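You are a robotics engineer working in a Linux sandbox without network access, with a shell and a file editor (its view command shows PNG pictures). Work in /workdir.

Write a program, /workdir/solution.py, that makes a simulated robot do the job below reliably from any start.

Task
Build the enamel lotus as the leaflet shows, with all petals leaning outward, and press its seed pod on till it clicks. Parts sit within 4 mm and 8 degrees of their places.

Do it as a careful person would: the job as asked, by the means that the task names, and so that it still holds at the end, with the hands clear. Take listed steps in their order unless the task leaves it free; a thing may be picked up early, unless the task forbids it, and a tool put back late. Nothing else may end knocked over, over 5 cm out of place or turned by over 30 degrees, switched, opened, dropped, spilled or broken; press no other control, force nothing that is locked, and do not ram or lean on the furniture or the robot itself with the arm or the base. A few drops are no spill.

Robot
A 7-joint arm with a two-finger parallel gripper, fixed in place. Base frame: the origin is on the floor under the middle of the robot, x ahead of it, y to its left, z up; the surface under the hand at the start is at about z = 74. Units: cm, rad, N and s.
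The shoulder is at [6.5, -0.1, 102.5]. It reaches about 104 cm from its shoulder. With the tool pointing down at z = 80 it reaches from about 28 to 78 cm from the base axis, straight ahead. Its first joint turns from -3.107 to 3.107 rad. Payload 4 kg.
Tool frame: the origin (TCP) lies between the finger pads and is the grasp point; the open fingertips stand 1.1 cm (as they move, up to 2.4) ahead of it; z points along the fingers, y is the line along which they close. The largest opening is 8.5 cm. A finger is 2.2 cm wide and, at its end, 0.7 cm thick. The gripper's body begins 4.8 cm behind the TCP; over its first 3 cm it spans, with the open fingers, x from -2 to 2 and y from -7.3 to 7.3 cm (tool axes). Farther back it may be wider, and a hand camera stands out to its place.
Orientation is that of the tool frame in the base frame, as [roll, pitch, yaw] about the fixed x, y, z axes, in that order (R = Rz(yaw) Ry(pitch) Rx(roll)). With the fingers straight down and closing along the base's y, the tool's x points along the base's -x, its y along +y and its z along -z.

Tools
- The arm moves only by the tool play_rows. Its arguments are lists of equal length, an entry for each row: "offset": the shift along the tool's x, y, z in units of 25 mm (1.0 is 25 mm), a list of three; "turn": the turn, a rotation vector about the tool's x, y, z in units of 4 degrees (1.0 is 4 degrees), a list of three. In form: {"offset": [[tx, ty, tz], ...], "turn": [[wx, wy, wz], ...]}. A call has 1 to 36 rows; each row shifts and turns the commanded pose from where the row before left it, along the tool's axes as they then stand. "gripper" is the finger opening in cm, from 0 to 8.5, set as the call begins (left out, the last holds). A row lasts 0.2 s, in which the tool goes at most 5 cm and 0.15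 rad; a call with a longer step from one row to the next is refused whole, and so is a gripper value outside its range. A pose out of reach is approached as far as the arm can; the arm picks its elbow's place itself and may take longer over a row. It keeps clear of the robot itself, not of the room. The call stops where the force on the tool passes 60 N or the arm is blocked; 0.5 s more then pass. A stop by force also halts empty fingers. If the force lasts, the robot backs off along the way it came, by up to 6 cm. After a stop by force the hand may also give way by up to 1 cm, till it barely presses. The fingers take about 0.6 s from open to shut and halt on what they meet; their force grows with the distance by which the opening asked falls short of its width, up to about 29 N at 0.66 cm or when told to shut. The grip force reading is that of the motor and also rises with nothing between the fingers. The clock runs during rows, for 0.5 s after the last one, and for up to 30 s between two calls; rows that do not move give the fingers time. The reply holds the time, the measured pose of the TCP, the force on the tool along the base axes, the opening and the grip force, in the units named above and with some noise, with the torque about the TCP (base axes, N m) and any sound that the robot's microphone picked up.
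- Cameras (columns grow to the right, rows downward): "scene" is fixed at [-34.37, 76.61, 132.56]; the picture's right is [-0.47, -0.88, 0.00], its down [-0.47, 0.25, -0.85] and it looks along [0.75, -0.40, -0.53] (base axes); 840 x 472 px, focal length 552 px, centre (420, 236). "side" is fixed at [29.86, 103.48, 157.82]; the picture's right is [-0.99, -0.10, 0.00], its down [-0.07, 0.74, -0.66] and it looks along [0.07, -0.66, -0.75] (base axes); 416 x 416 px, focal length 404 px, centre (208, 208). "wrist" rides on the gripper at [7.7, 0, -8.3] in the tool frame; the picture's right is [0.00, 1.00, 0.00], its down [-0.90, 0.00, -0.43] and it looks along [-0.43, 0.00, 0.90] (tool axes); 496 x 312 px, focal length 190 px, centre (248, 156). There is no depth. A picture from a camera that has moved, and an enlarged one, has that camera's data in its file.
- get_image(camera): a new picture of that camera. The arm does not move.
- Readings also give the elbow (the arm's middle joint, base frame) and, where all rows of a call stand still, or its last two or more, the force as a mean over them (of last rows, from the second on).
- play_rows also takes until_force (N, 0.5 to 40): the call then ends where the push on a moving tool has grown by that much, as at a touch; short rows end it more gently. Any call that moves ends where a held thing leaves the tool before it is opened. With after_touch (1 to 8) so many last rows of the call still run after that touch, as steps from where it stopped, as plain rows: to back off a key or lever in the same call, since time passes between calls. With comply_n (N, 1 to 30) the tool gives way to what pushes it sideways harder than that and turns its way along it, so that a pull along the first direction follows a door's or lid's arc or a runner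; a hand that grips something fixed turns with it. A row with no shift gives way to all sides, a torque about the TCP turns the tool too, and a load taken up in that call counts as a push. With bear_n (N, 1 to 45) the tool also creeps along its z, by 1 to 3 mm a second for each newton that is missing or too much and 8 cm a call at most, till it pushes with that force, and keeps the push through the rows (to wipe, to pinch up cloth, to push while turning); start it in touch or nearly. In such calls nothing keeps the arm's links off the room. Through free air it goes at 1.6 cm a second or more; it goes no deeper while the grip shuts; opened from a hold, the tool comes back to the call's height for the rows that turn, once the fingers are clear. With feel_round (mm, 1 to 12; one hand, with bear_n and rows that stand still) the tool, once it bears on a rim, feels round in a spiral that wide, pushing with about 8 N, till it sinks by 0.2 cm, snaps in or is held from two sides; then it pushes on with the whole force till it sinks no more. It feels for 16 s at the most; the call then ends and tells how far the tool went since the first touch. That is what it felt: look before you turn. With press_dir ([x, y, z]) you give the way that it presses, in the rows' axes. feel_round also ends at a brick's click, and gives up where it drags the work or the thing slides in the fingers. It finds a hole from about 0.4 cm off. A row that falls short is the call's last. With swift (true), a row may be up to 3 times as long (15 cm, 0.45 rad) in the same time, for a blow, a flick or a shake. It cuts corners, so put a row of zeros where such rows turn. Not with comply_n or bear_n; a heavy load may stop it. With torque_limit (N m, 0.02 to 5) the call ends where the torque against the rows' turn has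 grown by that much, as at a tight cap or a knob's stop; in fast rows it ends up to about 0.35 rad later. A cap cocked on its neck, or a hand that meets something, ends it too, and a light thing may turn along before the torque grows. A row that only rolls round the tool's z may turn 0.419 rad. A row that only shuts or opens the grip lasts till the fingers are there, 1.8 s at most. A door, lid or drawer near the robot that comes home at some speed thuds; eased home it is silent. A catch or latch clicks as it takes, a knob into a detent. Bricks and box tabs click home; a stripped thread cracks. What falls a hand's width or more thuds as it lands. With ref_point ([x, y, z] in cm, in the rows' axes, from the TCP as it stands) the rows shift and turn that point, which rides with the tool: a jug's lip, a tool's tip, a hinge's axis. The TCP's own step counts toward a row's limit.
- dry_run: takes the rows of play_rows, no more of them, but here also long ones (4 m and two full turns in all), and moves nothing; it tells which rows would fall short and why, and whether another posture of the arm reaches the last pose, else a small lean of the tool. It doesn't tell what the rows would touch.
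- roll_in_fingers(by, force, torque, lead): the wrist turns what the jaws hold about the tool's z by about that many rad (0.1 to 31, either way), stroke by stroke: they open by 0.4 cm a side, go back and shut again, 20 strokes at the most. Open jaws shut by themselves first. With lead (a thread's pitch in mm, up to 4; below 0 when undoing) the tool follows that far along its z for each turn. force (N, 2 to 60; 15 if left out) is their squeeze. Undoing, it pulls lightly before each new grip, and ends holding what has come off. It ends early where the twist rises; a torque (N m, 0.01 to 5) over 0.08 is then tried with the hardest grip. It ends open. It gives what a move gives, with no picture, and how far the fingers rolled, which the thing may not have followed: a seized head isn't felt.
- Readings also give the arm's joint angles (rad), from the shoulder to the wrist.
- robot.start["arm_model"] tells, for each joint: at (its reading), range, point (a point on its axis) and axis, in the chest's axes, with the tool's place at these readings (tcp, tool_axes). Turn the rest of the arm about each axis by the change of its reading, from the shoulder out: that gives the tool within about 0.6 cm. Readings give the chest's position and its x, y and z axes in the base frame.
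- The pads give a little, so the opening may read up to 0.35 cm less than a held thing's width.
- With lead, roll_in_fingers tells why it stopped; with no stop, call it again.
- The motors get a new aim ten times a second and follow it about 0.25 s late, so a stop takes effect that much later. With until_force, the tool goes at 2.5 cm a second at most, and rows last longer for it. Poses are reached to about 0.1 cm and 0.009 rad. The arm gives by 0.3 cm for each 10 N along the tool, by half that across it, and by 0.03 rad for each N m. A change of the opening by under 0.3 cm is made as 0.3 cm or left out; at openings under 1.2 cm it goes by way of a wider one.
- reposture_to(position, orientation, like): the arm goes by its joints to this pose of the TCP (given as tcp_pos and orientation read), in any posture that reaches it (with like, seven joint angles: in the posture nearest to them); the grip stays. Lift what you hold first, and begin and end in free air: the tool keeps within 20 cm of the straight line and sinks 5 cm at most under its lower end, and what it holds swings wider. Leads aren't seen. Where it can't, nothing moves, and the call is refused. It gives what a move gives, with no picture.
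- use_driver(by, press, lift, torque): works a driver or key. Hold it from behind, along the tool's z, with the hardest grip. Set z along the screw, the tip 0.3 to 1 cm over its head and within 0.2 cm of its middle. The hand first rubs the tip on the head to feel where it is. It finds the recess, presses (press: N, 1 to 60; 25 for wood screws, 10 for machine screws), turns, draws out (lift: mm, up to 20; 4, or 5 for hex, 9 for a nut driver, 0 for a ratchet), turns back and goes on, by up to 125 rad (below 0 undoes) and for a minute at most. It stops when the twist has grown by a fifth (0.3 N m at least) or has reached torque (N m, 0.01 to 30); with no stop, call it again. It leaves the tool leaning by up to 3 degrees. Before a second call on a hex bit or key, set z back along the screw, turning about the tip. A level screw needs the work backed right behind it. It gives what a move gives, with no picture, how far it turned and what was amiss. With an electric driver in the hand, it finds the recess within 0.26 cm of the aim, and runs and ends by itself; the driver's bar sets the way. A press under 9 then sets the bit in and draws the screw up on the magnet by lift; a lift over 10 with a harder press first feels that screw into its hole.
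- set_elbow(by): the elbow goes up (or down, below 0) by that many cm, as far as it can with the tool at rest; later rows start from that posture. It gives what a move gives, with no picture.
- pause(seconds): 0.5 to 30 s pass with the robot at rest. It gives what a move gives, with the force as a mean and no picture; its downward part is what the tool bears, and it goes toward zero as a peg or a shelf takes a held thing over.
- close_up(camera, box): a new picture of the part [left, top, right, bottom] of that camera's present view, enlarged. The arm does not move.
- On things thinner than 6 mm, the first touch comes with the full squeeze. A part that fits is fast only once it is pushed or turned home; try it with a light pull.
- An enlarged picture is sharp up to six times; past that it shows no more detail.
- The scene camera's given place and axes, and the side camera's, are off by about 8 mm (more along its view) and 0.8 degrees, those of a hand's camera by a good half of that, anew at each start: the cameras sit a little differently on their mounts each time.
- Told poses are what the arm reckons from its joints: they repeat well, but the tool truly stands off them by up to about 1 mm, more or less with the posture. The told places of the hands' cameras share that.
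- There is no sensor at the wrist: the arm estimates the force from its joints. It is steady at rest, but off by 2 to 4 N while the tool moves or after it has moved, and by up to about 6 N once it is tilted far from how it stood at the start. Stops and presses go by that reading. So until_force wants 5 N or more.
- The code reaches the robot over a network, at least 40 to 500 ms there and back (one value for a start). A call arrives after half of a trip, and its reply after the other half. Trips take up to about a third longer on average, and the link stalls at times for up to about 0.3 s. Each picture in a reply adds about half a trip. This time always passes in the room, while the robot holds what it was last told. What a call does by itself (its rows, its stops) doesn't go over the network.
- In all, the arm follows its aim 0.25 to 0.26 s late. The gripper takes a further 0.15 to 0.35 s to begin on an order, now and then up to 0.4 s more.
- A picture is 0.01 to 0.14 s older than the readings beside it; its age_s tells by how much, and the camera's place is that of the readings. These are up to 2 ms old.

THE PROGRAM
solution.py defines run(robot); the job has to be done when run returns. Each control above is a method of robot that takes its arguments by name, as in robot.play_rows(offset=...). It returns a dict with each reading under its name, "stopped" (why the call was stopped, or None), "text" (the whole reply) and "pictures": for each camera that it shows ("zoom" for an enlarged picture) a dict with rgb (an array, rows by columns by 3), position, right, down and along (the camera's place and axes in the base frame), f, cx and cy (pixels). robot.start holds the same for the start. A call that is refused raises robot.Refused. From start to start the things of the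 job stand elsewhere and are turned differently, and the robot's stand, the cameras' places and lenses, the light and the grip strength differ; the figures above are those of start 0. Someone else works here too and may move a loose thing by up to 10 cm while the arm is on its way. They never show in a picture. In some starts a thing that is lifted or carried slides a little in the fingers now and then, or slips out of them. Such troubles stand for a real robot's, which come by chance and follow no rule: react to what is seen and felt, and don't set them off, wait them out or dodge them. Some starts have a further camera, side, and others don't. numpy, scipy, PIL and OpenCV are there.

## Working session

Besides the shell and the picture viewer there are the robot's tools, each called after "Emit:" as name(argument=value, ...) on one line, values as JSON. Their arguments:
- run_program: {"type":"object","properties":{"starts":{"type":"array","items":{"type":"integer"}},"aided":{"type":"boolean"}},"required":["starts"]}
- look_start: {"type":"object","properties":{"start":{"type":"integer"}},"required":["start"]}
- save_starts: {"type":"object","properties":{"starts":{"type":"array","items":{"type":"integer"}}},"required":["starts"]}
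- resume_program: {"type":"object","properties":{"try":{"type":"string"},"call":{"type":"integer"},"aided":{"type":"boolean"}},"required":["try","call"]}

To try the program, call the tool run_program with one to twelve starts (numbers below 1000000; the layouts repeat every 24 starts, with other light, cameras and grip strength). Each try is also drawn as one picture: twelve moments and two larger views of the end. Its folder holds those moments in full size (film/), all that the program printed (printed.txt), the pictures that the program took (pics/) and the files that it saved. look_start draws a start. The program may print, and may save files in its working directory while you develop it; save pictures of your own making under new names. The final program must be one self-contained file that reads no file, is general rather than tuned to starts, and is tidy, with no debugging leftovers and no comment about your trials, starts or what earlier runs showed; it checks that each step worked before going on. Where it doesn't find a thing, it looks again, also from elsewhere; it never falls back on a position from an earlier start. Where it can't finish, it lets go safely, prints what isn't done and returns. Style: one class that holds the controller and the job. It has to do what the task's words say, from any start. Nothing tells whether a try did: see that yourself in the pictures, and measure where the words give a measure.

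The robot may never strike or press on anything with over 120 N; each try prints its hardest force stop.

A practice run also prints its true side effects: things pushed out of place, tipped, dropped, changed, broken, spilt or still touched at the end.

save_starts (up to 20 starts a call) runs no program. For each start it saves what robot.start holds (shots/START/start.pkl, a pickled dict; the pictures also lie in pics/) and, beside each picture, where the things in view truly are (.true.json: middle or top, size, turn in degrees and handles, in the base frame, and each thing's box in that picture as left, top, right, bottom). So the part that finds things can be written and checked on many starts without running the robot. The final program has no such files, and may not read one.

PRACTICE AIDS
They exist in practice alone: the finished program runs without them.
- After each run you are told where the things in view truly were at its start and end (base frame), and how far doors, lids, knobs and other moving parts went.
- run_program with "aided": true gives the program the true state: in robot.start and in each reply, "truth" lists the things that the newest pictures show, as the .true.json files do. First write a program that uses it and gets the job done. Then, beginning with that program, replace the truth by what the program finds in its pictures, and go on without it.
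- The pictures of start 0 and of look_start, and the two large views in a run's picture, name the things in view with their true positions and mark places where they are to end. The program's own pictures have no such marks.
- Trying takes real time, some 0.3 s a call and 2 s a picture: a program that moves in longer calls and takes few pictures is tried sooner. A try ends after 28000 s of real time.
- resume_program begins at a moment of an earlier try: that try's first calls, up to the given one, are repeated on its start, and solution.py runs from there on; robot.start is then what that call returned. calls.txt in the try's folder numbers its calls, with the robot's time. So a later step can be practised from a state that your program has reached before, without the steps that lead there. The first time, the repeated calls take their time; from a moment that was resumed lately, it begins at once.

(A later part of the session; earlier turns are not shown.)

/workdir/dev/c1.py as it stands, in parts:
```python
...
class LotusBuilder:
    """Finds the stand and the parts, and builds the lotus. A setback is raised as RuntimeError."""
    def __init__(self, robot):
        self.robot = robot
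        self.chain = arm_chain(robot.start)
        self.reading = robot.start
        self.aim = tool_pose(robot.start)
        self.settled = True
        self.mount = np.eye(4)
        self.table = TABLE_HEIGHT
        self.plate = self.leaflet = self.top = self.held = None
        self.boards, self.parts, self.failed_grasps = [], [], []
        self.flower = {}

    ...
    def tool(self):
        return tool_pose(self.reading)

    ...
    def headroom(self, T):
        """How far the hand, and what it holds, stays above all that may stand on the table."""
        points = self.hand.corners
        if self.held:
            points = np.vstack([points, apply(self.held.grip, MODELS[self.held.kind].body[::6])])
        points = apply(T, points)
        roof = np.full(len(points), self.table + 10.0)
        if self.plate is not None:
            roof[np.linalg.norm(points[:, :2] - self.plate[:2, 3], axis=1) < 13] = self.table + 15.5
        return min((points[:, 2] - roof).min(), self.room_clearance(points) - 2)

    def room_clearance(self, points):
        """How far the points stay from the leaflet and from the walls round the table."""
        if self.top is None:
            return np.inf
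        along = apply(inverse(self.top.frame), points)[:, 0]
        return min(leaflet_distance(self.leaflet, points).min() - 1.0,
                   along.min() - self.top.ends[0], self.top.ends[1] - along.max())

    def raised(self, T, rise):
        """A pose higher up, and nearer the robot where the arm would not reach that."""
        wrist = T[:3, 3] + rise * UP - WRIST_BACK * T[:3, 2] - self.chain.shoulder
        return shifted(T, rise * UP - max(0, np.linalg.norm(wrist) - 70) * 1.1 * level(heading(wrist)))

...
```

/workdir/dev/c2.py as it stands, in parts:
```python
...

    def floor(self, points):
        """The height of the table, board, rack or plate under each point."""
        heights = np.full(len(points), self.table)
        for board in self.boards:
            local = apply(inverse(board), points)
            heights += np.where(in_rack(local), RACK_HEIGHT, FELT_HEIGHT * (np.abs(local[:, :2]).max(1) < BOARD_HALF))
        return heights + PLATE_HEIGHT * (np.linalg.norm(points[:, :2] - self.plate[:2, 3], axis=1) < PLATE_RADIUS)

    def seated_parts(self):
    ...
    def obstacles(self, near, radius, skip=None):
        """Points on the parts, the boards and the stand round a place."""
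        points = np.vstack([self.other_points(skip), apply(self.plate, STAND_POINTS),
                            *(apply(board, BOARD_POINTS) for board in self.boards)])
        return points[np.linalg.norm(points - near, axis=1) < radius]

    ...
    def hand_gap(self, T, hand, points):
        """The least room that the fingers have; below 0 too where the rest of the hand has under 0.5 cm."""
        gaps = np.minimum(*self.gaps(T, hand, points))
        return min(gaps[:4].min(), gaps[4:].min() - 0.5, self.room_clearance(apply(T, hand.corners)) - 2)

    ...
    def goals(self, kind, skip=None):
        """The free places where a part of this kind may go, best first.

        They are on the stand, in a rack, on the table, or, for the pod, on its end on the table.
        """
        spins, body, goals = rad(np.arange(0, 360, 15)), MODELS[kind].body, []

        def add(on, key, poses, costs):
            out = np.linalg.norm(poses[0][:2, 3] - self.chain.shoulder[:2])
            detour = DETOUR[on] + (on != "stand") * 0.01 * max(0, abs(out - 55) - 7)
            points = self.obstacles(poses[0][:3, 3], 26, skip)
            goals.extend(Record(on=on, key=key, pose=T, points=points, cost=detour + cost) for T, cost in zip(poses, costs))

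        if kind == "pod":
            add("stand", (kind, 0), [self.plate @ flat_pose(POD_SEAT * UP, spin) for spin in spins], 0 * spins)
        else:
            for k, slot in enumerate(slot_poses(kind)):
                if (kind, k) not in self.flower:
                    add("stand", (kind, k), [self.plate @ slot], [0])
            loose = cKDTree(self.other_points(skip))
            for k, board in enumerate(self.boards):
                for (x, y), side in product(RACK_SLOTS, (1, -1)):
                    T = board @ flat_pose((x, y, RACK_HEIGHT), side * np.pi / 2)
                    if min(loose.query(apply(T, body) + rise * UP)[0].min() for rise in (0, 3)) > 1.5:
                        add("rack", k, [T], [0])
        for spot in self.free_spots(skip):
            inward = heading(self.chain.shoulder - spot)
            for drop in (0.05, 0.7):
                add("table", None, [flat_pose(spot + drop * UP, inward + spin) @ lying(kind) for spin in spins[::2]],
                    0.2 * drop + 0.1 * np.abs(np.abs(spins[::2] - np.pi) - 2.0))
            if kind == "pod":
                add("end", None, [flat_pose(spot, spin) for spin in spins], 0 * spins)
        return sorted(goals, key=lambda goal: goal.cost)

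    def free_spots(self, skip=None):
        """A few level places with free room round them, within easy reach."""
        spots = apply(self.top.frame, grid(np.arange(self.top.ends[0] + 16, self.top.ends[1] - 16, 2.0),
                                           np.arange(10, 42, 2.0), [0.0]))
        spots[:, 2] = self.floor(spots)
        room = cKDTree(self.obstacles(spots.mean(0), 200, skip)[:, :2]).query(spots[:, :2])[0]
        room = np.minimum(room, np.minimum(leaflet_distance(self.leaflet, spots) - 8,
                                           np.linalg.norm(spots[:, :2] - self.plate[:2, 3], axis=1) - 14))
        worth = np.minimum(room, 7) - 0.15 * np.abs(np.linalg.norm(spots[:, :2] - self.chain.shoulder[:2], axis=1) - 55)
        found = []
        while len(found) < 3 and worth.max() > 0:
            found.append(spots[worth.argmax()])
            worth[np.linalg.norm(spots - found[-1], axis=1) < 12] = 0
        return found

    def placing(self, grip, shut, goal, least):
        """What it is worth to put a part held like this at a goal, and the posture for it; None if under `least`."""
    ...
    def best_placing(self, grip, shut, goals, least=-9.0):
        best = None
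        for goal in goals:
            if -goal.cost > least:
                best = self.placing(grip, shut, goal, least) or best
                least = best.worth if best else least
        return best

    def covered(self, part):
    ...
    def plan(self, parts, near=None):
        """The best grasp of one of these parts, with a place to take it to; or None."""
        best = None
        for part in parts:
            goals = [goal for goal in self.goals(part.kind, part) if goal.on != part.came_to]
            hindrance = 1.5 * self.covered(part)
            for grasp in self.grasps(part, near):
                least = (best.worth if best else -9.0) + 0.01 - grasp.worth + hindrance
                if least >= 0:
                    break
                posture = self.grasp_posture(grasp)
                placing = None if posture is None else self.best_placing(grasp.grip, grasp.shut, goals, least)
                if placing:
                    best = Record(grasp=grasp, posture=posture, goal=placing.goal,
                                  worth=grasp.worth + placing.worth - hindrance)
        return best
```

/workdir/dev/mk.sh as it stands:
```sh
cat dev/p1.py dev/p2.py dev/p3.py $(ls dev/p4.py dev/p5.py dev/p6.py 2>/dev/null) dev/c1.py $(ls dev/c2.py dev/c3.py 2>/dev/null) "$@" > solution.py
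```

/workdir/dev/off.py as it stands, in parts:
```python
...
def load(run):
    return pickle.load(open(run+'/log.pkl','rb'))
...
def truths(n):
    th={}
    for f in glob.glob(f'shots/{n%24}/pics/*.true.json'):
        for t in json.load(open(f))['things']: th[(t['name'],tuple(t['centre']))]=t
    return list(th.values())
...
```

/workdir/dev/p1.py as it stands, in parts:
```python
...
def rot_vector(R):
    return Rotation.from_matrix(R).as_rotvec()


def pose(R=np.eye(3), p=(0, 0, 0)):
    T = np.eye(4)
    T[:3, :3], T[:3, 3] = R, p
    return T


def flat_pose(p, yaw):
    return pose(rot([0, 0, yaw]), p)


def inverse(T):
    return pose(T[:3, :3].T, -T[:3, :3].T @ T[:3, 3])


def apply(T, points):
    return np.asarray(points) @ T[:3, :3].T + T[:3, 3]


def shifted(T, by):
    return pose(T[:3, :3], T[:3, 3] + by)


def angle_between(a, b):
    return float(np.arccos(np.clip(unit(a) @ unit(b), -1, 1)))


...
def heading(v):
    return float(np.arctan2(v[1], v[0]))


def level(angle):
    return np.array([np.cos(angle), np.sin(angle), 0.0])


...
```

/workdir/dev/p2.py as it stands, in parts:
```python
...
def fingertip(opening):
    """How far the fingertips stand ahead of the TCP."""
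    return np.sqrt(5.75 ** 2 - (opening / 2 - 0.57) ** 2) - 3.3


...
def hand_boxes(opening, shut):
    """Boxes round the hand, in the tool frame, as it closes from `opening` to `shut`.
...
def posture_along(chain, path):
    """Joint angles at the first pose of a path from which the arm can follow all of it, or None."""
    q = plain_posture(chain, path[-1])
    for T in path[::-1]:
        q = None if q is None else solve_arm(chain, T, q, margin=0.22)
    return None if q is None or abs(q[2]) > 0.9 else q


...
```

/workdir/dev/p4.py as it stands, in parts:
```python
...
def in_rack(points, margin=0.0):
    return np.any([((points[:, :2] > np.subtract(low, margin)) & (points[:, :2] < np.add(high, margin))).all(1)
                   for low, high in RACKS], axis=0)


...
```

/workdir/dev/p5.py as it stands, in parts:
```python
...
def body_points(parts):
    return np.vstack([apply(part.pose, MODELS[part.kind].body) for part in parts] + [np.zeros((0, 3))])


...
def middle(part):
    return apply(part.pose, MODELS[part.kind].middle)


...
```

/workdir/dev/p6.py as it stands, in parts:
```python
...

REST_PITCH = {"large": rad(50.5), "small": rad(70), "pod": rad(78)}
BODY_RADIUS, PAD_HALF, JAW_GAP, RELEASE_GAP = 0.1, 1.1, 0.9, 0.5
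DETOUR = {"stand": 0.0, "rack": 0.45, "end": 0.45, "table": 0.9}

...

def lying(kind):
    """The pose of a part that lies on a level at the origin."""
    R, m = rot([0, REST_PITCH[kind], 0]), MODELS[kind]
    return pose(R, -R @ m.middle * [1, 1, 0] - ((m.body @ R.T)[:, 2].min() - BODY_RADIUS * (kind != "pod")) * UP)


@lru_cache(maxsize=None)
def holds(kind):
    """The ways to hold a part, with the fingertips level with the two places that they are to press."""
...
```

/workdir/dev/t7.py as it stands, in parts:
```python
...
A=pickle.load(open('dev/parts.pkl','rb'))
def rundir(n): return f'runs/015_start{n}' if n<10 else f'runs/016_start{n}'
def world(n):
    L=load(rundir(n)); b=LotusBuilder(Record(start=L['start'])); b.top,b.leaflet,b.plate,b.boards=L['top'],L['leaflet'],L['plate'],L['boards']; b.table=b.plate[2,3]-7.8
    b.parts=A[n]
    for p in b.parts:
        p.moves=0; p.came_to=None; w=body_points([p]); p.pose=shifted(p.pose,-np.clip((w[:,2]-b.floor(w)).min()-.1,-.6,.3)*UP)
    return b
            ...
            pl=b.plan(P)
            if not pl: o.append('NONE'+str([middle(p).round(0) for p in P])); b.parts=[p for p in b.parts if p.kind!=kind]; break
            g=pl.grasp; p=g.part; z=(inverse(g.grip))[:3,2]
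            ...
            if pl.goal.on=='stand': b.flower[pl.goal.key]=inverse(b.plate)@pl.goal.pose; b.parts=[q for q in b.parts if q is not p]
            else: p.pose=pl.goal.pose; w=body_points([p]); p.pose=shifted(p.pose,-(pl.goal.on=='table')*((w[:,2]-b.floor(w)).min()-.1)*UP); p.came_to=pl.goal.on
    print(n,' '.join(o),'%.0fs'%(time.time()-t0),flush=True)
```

View /workdir/v/a.png

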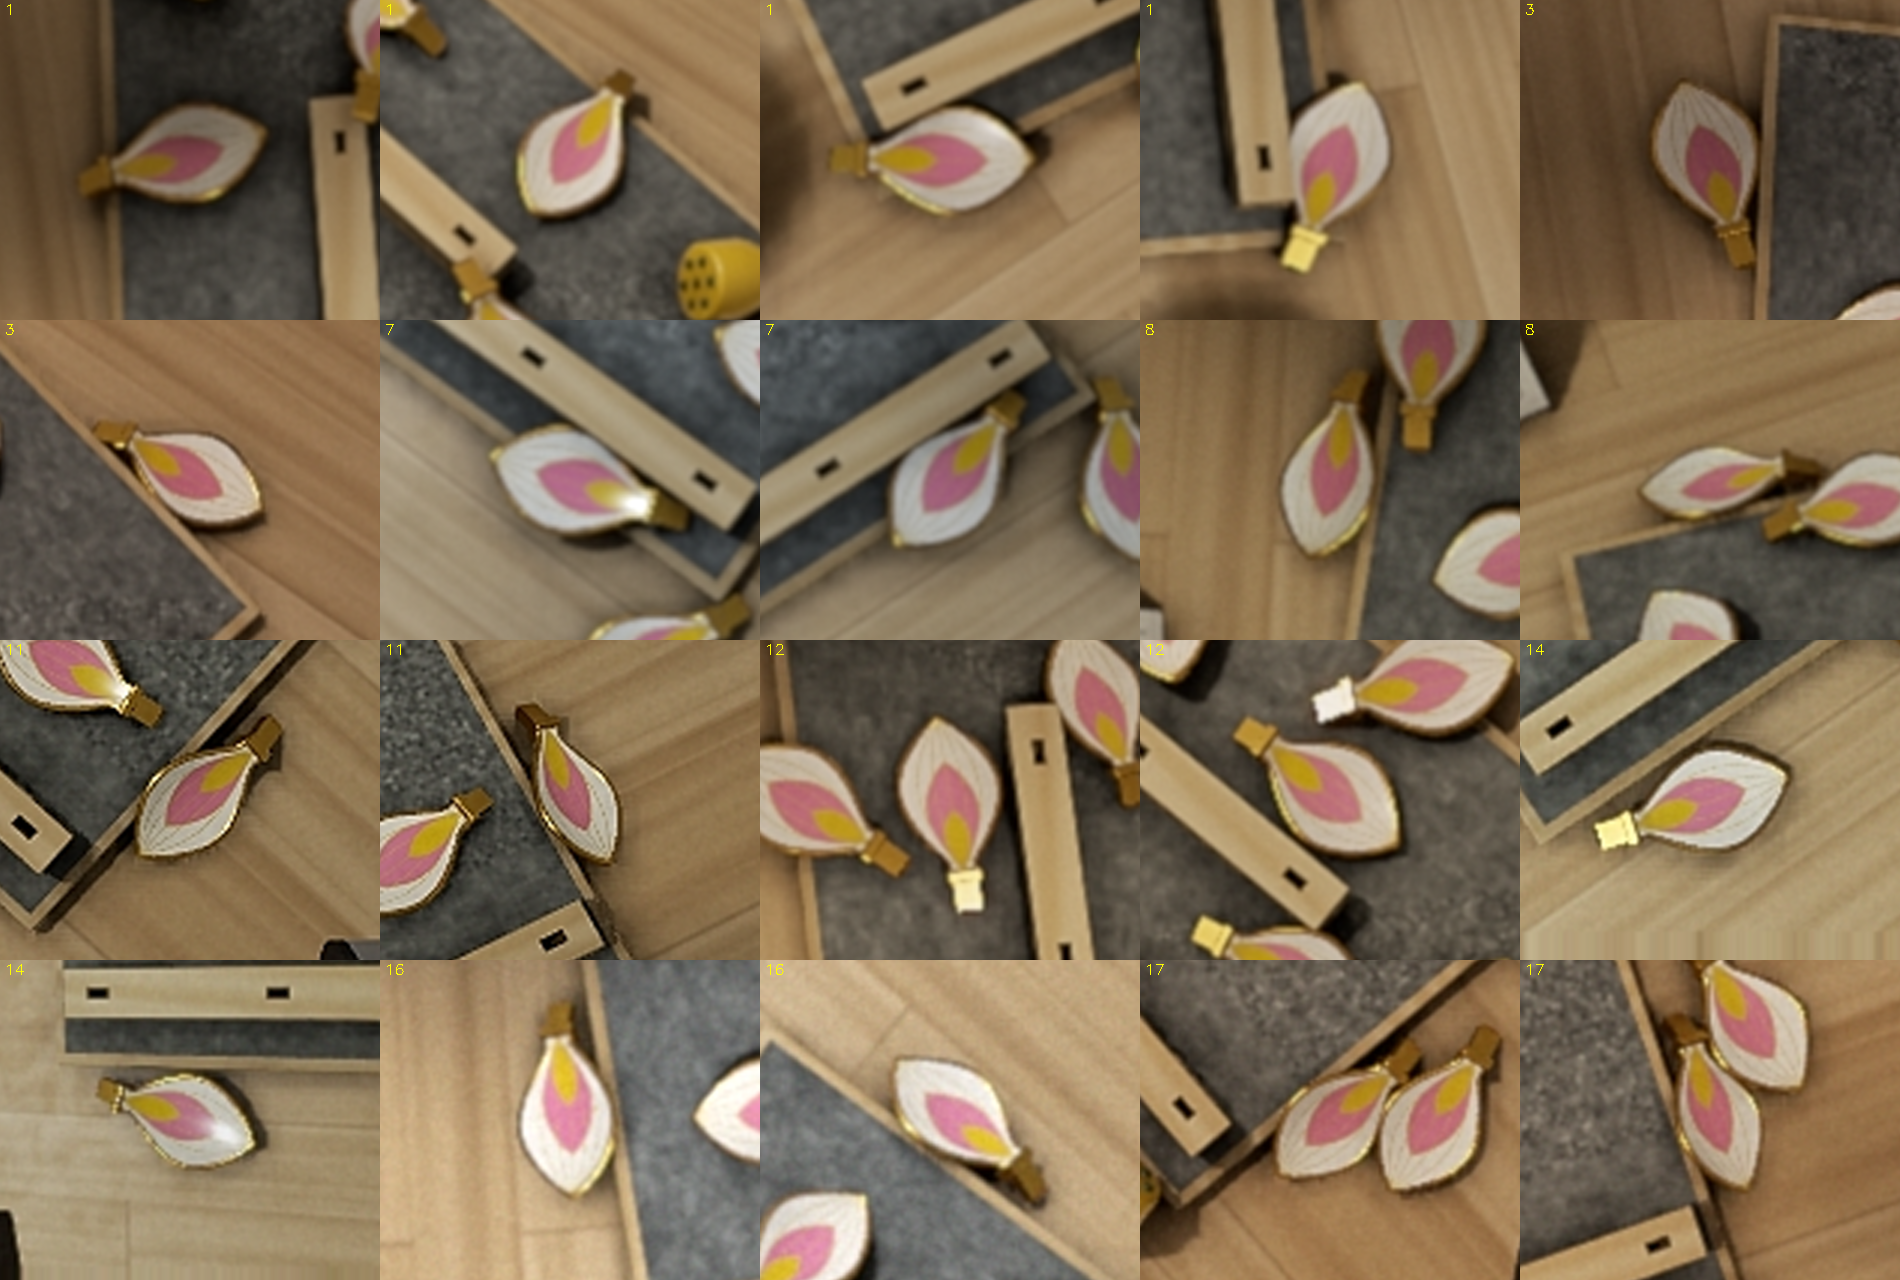

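```bash
cd /workdir; cat > /tmp/x.py <<'E'
exec(open('dev/t7.py').read().split("if __name__")[0])
for n in range(20):
    L=load(rundir(n)); T=truths(n); st=[t for t in T if 'stand' in t['name']][0]
    low=[]
    for p in A[n]:
        w=body_points([p]); 
        b=Record(table=74.0,boards=L['boards'],plate=L['plate']); low.append((w[:,2]-LotusBuilder.floor(b,w)).min()-.1)
    print(n,L['plate'][:3,3]-[*st['centre'][:2],81.8],st['centre'][2],L['mount'][:3,3],np.degrees(rot_vector(L['mount'][:3,:3])),'%.2f'%np.median(low),L['start']['chest position'])
E
python /tmp/x.py
```

```text
0 [-0.02  0.02  0.08] 78.5 [-0.09 -0.13  0.46] [-0.25 -0.31 -0.08] 0.03 [0.01, 0.02, 102.48]
1 [ 0.02  0.05 -0.01] 78.5 [-0.08  0.53  0.09] [ 0.17  0.1  -0.11] 0.12 [0.01, -0.01, 102.49]
2 [-0.03  0.01  0.09] 78.5 [-0.01 -0.09 -0.41] [0.   0.09 0.15] 0.08 [-0.01, -0.0, 102.47]
3 [-0.04  0.01  0.03] 78.5 [ 0.08 -0.01 -0.64] [0.15 0.23 0.09] 0.15 [0.0, -0.0, 102.47]
4 [ 0.03 -0.02  0.05] 78.5 [-0.39  0.59 -0.72] [-0.05  0.04 -0.18] -0.03 [-0.02, 0.0, 102.47]
5 [ 0.02 -0.01 -0.  ] 78.5 [ 0.37  0.3  -0.51] [ 0.58 -0.14  0.13] 0.00 [0.0, 0.01, 102.48]
6 [-0.08  0.03  0.06] 78.5 [-0.28  0.59 -1.1 ] [ 0.05 -0.14  0.21] -0.07 [-0.01, -0.01, 102.48]
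7 [0.14 0.01 0.01] 78.5 [0.27 0.14 0.05] [ 0.44  0.14 -0.13] 0.24 [0.0, 0.0, 102.48]
8 [-0.01  0.02  0.04] 78.5 [ 0.14  0.16 -0.71] [-0.   -0.33  0.1 ] 0.06 [-0.0, 0.0, 102.47]
9 [-0.01  0.14  0.03] 78.5 [0.2  0.25 0.63] [0.13 0.11 0.57] 0.08 [0.01, -0.01, 102.49]
10 [ 0.02 -0.05  0.05] 78.5 [ 0.11  0.53 -1.24] [-0.19  0.36 -0.38] -0.40 [0.02, 0.01, 102.47]
11 [0.   0.06 0.03] 78.5 [ 0.22  0.43 -0.22] [ 0.4  -0.14 -0.11] 0.04 [-0.01, 0.0, 102.47]
12 [-0.03  0.1   0.12] 78.5 [-0.09  0.29  0.5 ] [-0.1  -0.02  0.05] 0.25 [-0.0, -0.01, 102.47]
13 [-0.07  0.05  0.  ] 78.5 [-0.17  0.34  0.85] [ 0.28 -0.24  0.05] 0.10 [-0.0, 0.01, 102.49]
14 [ 0.02 -0.04 -0.08] 78.5 [-0.34 -0.26 -1.31] [ 0.3  -0.13  0.08] 0.10 [-0.0, -0.01, 102.5]
15 [ 0.   -0.01  0.1 ] 78.5 [0.03 0.02 0.47] [ 0.13 -0.14 -0.23] 0.20 [0.0, -0.02, 102.49]
16 [-0.02 -0.06  0.02] 78.5 [ 0.15 -0.2  -0.08] [ 0.26 -0.39 -0.06] 0.14 [0.01, 0.0, 102.48]
17 [-0.06  0.03 -0.02] 78.5 [ 0.07  0.16 -0.13] [-0.09  0.22  0.08] 0.12 [0.0, -0.02, 102.47]
18 [-0.09 -0.13  0.1 ] 78.5 [ 0.06 -0.36 -0.63] [-0.2   0.1   0.19] -0.00 [0.0, 0.0, 102.49]
19 [-0.07 -0.07  0.06] 78.5 [-0.29  0.16  0.83] [-0.01  0.28 -0.17] -0.03 [0.02, -0.01, 102.5]
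```

```bash
cd /workdir; cp dev/c2.py dev/c2_old.txt; cp dev/c3.py dev/c3_old.txt
python - <<'E'
s=open('dev/c2.py').read()
s=s.replace('''    def floor(self, points):
        """The height of the table, board, rack or plate under each point."""
        heights = np.full(len(points), self.table)
        for board in self.boards:
            local = apply(inverse(board), points)
            heights += np.where(in_rack(local), RACK_HEIGHT, FELT_HEIGHT * (np.abs(local[:, :2]).max(1) < BOARD_HALF))
        return heights + PLATE_HEIGHT * (np.linalg.norm(points[:, :2] - self.plate[:2, 3], axis=1) < PLATE_RADIUS)
''','''    def floor(self, points, margin=0.0):
        """The height of the table, board, rack or plate under each point; `margin` widens the last three."""
        heights = np.full(len(points), self.table)
        for board in self.boards:
            local = apply(inverse(board), points)
            on_felt = np.abs(local[:, :2]).max(1) < BOARD_HALF + margin
            heights += np.where(in_rack(local, margin), RACK_HEIGHT, FELT_HEIGHT * on_felt)
        return heights + PLATE_HEIGHT * (self.from_stand(points) < PLATE_RADIUS + margin)

    def from_stand(self, points):
        return np.linalg.norm(points[..., :2] - self.plate[:2, 3], axis=-1)

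    def rack_slots(self, board):
        return [board @ flat_pose((x, y, RACK_HEIGHT), side * np.pi / 2) for x, y in RACK_SLOTS for side in (1, -1)]

    def settle(self, part, way=UP):
        """Shifts a part's measured pose along `way` till it rests on what is under it."""
        body, origin = body_points([part]), part.pose[:3, 3]
        slots = [T[:3, 3] for board in self.boards for T in self.rack_slots(board)]
        slot = min(slots, key=lambda p: np.linalg.norm(p - origin))
        if np.linalg.norm(slot - origin) < 0.8 and part.pose[2, 2] > 0.95:
            rise = slot[2] - origin[2]
        else:
            skin = BODY_RADIUS * (part.kind != "pod")
            rise = np.clip(0, *((self.floor(body, margin) - body[:, 2]).max() + skin for margin in (-0.4, 0.2)))
        if -0.55 < rise < 0.8:
            part.pose = shifted(part.pose, rise * way / max(way[2], 0.5))
''')
s=s.replace('''            for k, board in enumerate(self.boards):
                for (x, y), side in product(RACK_SLOTS, (1, -1)):
                    T = board @ flat_pose((x, y, RACK_HEIGHT), side * np.pi / 2)
                    if min''','''            for k, board in enumerate(self.boards):
                for T in self.rack_slots(board):
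                    if min''')
s=s.replace('''            for drop in (0.05, 0.7):
                add("table", None, [flat_pose(spot + drop * UP, inward + spin) @ lying(kind) for spin in spins[::2]],
                    0.2 * drop + 0.1 * np.abs(np.abs(spins[::2] - np.pi) - 2.0))
''','''            for T, cost in laid_down(kind):
                add("table", None, [flat_pose(spot, inward + spin) @ T for spin in spins[::2]],
                    cost + 0.1 * np.abs(np.abs(spins[::2] - np.pi) - 2.0))
''')
s=s.replace('''                                           np.linalg.norm(spots[:, :2] - self.plate[:2, 3], axis=1) - 14))''','''                                           self.from_stand(spots) - 14))''')
s=s.replace('''            goals = [goal for goal in self.goals(part.kind, part) if goal.on != part.came_to]
''','''            goals = self.goals(part.kind, part)
            for goal in goals:
                goal.cost += goal.on == part.came_to
''')
s=s.replace("return sorted(goals, key=lambda goal: goal.cost)","return goals")
s=s.replace('''        best = None
        for goal in goals:
            if -goal.cost > least:
                best = self.placing(grip, shut, goal, least) or best
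                least = best.worth if best else least
        return best''','''        best = None
        for goal in sorted(goals, key=lambda goal: goal.cost):
            if -goal.cost <= least:
                break
            best = self.placing(grip, shut, goal, least) or best
            least = best.worth if best else least
        return best''')
s=s.replace('"""The free places where a part of this kind may go, best first.','"""The free places where a part of this kind may go, each with a cost.')
s+='''
    def plan_drag(self, part):
        """How the shut fingertips can draw a part into the open: their pose, the posture and the shift; or None."""
        body, spot = body_points([part]), middle(part)
        spot[2] = body[np.linalg.norm(body[:, :2] - spot[:2], axis=1) < 1.3, 2].max() + BODY_RADIUS
        points = self.obstacles(spot, 40, part)
        beside = cKDTree(points[points[:, 2] > body[:, 2].min() + 0.2, :2])
        inward = self.chain.shoulder - spot
        far = np.clip(np.linalg.norm(inward[:2]) - 60, -10, 15) / 7
        inward = heading(inward)

        def worth(way):
            steps = [body + share * DRAG_LENGTH * way for share in (0.2, 0.5, 1.0)]
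            room = sum(min(beside.query(step[:, :2])[0].min(), 2.5) for step in steps)
            blocked = sum(np.mean(self.floor(step) > step[:, 2] + 0.1) for step in steps)
            cramped = max(0, 12 - self.room_clearance(steps[-1]))
            tried = sum(max(0, way @ old) ** 4 for place, old in self.drags if np.linalg.norm(place - spot) < 1.5)
            return room - 30 * blocked - 0.5 * cramped - 3 * tried + far * way @ level(inward)

        way = max((level(angle) for angle in rad(np.arange(0, 360, 15))), key=worth)
        for tilt, side, spin in product((0, 0.25, 0.5, 0.75), (0, 0.8, -0.8, 1.6, -1.6), (0, 0.8, -0.8, 1.6, -1.6)):
            R = rot(tilt * level(inward + side + np.pi / 2)) @ rot([0, 0, inward + spin]) @ rot([0, np.pi, 0])
            T = pose(R, spot - fingertip(0.0) * R[:, 2])
            path = [self.raised(T, 12), shifted(T, BACK_OFF * UP), T, shifted(T, DRAG_LENGTH * way)]
            if min(self.hand_gap(step, hand_boxes(0.0, 0.0), points) for step in path) > -0.15:
                posture = posture_along(self.chain, path)
                if posture is not None:
                    return Record(part=part, spot=spot, tool=T, posture=posture, way=way)
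        return None
'''
open('dev/c2.py','w').write(s)
s=open('dev/p6.py').read()
a=s.index('def lying(kind)'); b=s.index('@lru_cache(maxsize=None)\ndef holds')
s=s[:a]+'''def laid_down(kind):
    """Poses over the origin from which a part, when let go, comes to lie face up; each with a cost."""
    m, found = MODELS[kind], []
    for pitch, roll, drop in ((0, 0, 0.05), (0, 0, 0.7), (0, 25, 0.3), (0, -25, 0.3), (30, 0, 0.1), (-25, 0, 0.1),
                              (60, 0, 0.1), (-45, 0, 0.1), (0, 60, 0.3), (0, -60, 0.3), (80, 0, 0.1)):
        if kind != "pod" or pitch == roll == 0:
            R = rot([rad(roll), 0, 0]) @ rot([0, REST_PITCH[kind] + rad(pitch), 0])
            lowest = (m.body @ R.T)[:, 2].min() - BODY_RADIUS * (kind != "pod")
            found.append((pose(R, -R @ m.middle * [1, 1, 0] + (drop - lowest) * UP),
                          0.2 * drop + 0.01 * (abs(pitch) + abs(roll))))
    return found


'''+s[b:]
s=s.replace('''"large": rad(50.5), "small": rad(70)''','''"large": rad(51.5), "small": rad(71)''')
s=s.replace('''DETOUR =''','''DRAG_LENGTH = 3.5
DETOUR =''')
open('dev/p6.py','w').write(s)
s=open('dev/c1.py').read()
s=s.replace("self.boards, self.parts, self.failed_grasps = [], [], []","self.boards, self.parts, self.failed_grasps, self.drags = [], [], [], []")
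s=s.replace("roof[np.linalg.norm(points[:, :2] - self.plate[:2, 3], axis=1) < 13] = self.table + 15.5","roof[self.from_stand(points) < 13] = self.table + 15.5")
open('dev/c1.py','w').write(s)
s=open('dev/t7.py').read()
s=s.replace("p.moves=0; p.came_to=None; w=body_points([p]); p.pose=shifted(p.pose,-np.clip((w[:,2]-b.floor(w)).min()-.1,-.6,.3)*UP)","p.came_to=None; p.pose=p.pose@pose(rot([0,rad(1.1)*(p.kind!='pod'),0])); b.settle(p)")
s=s.replace("""            if not pl: o.append""","""            if not pl and len(b.drags)<4:
                d=next(filter(None,map(b.plan_drag,P)),None)
                if d: o.append('DRAG%s%d/%d'%(d.spot[:2].round(),np.degrees(heading(d.way)),np.degrees(angle_between(d.tool[:3,2],-UP)))); b.drags.append((d.spot,d.way)); d.part.pose=shifted(d.part.pose,DRAG_LENGTH*d.way); b.settle(d.part); continue
            if not pl: o.append""")
s=s.replace("else: p.pose=pl.goal.pose;","else: p.pose=pl.goal.pose if pl.goal.on!='table' else flat_pose(middle(Record(kind=kind,pose=pl.goal.pose)),heading(pl.goal.pose[:3,1])-np.pi/2)@laid_down(kind)[0][0];")
open('dev/t7.py','w').write(s)
E
export OMP_NUM_THREADS=1; (python dev/t7.py 1 3 7 8 11 > /tmp/a.txt &  python dev/t7.py 12 14 16 17 > /tmp/b.txt; wait); cat /tmp/a.txt /tmp/b.txt | sed 's/array//g'
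```

```text
1 lS3/0.6 lS15/0.5 lS14/0.5 lS1/0.4 lR2/0.2 lS0/0.8 sS43/0.4 sR41/0.4 sS0/0.8 sR15/0.3 sS0/0.5 sTc30/-0.2 sR0/0.6 sS0/0.5 DRAG[57. 14.]-135/0 sR20/0.7 sS0/0.5 pE27/0.7 pS0/0.5 48s
3 lS9/0.7 lS9/0.7 lS5/0.5 lS7/0.4 lTc22/0.2 lS11/0.7 sS6/0.2 sT2/0.7 sS30/0.3 sR14/0.2 sS0/0.5 sTc34/0.2 sR0/0.6 sS0/0.5 DRAG[79. 16.]0/14 sT27/0.4 sR0/0.6 sS0/0.5 pE31/0.7 pS0/0.5 43s
7 lS9/0.5 lS5/0.4 lS12/0.0 lR11/0.1 lS0/0.8 lTc3/0.2 lS1/0.7 sS22/0.5 sR2/0.4 sS0/0.8 sR3/0.3 sS0/0.5 sTc32/-0.0 sR0/0.6 sS0/0.5 DRAG[60.  1.]-120/0 sR12/0.5 sS0/0.5 pT12/0.7 pE27/0.7 pS0/0.5 46s
8 lS11/0.7 lS11/0.7 lS6/0.4 lT38/0.6 lS1/0.7 lTc21/0.1 lS11/0.7 sR5/0.5 sS0/0.8 sR20/0.4 sS0/0.8 sTc7/0.2 sR0/0.6 sS0/0.5 sTc5/0.0 sR0/0.6 sS0/0.5 DRAG[ 72. -16.]-30/0 sTc13/-0.2 sR0/0.6 sS0/0.5 pE20/0.6 pS0/0.5 51s
11 lS4/0.6 lS14/0.5 lS5/0.6 lS21/0.5 lTc46/0.2 lS31/0.6 sR2/0.1 sS0/0.8 sTc9/0.2 sS50/0.1 sTc18/-0.2 sR0/0.6 sS0/0.5 DRAG[73.  8.]-59/0 sTc17/-0.1 sR0/0.6 sS0/0.5 DRAG[57.  7.]-105/0 sR4/0.5 sS0/0.5 pE20/0.7 pS0/0.5 45s
12 lS8/0.7 lS2/0.6 lS13/0.4 lTc13/-0.0 lS1/0.7 lTc21/0.0 lS31/0.6 sS2/0.7 sS28/0.6 sT10/0.5 sR0/0.6 sS0/0.5 sTc14/0.2 sR0/0.6 sS0/0.5 DRAG[71. 20.]0/0 sT16/0.2 sR0/0.6 sS0/0.5 pT11/0.7 pE27/0.7 pS0/0.5 44s
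14 lS1/0.7 lS3/0.6 lS11/0.2 lS4/0.0 lTc25/-0.1 lS21/0.6 sT17/0.3 sR10/0.5 sS0/0.8 sTc22/0.0 sR10/0.5 sS0/0.8 sTc19/-0.2 sR10/0.5 sS0/0.5 sTc30/-0.2 sR10/0.5 sS0/0.5 DRAG[58.  6.]-120/0 sR2/0.5 sS0/0.5 pE5/0.7 pS0/0.5 49s
16 lS36/0.6 lS22/0.5 lS2/0.3 lTc5/0.2 lS1/0.7 lTc22/-0.2 lS21/0.6 sS13/0.4 sT1/0.7 sS41/0.2 sT7/0.6 sR0/0.6 sS0/0.5 sTc2/0.2 sR0/0.6 sS0/0.5 DRAG[71. 31.]14/14 sTc9/-0.2 sR0/0.6 sS0/0.5 pE29/0.7 pS0/0.5 54s
17 lS1/0.6 lS22/0.4 lTc16/0.2 lS21/0.6 lTc27/-0.2 lS21/0.6 lTc3/-0.2 lS1/0.7 sS16/0.4 sR10/0.4 sS0/0.8 sR1/0.4 sS0/0.5 sTc20/0.2 sR10/0.5 sS0/0.5 DRAG[ 50. -30.]-75/0 sTc7/0.0 sR10/0.5 sS0/0.5 pE32/0.7 pS0/0.5 44s
```

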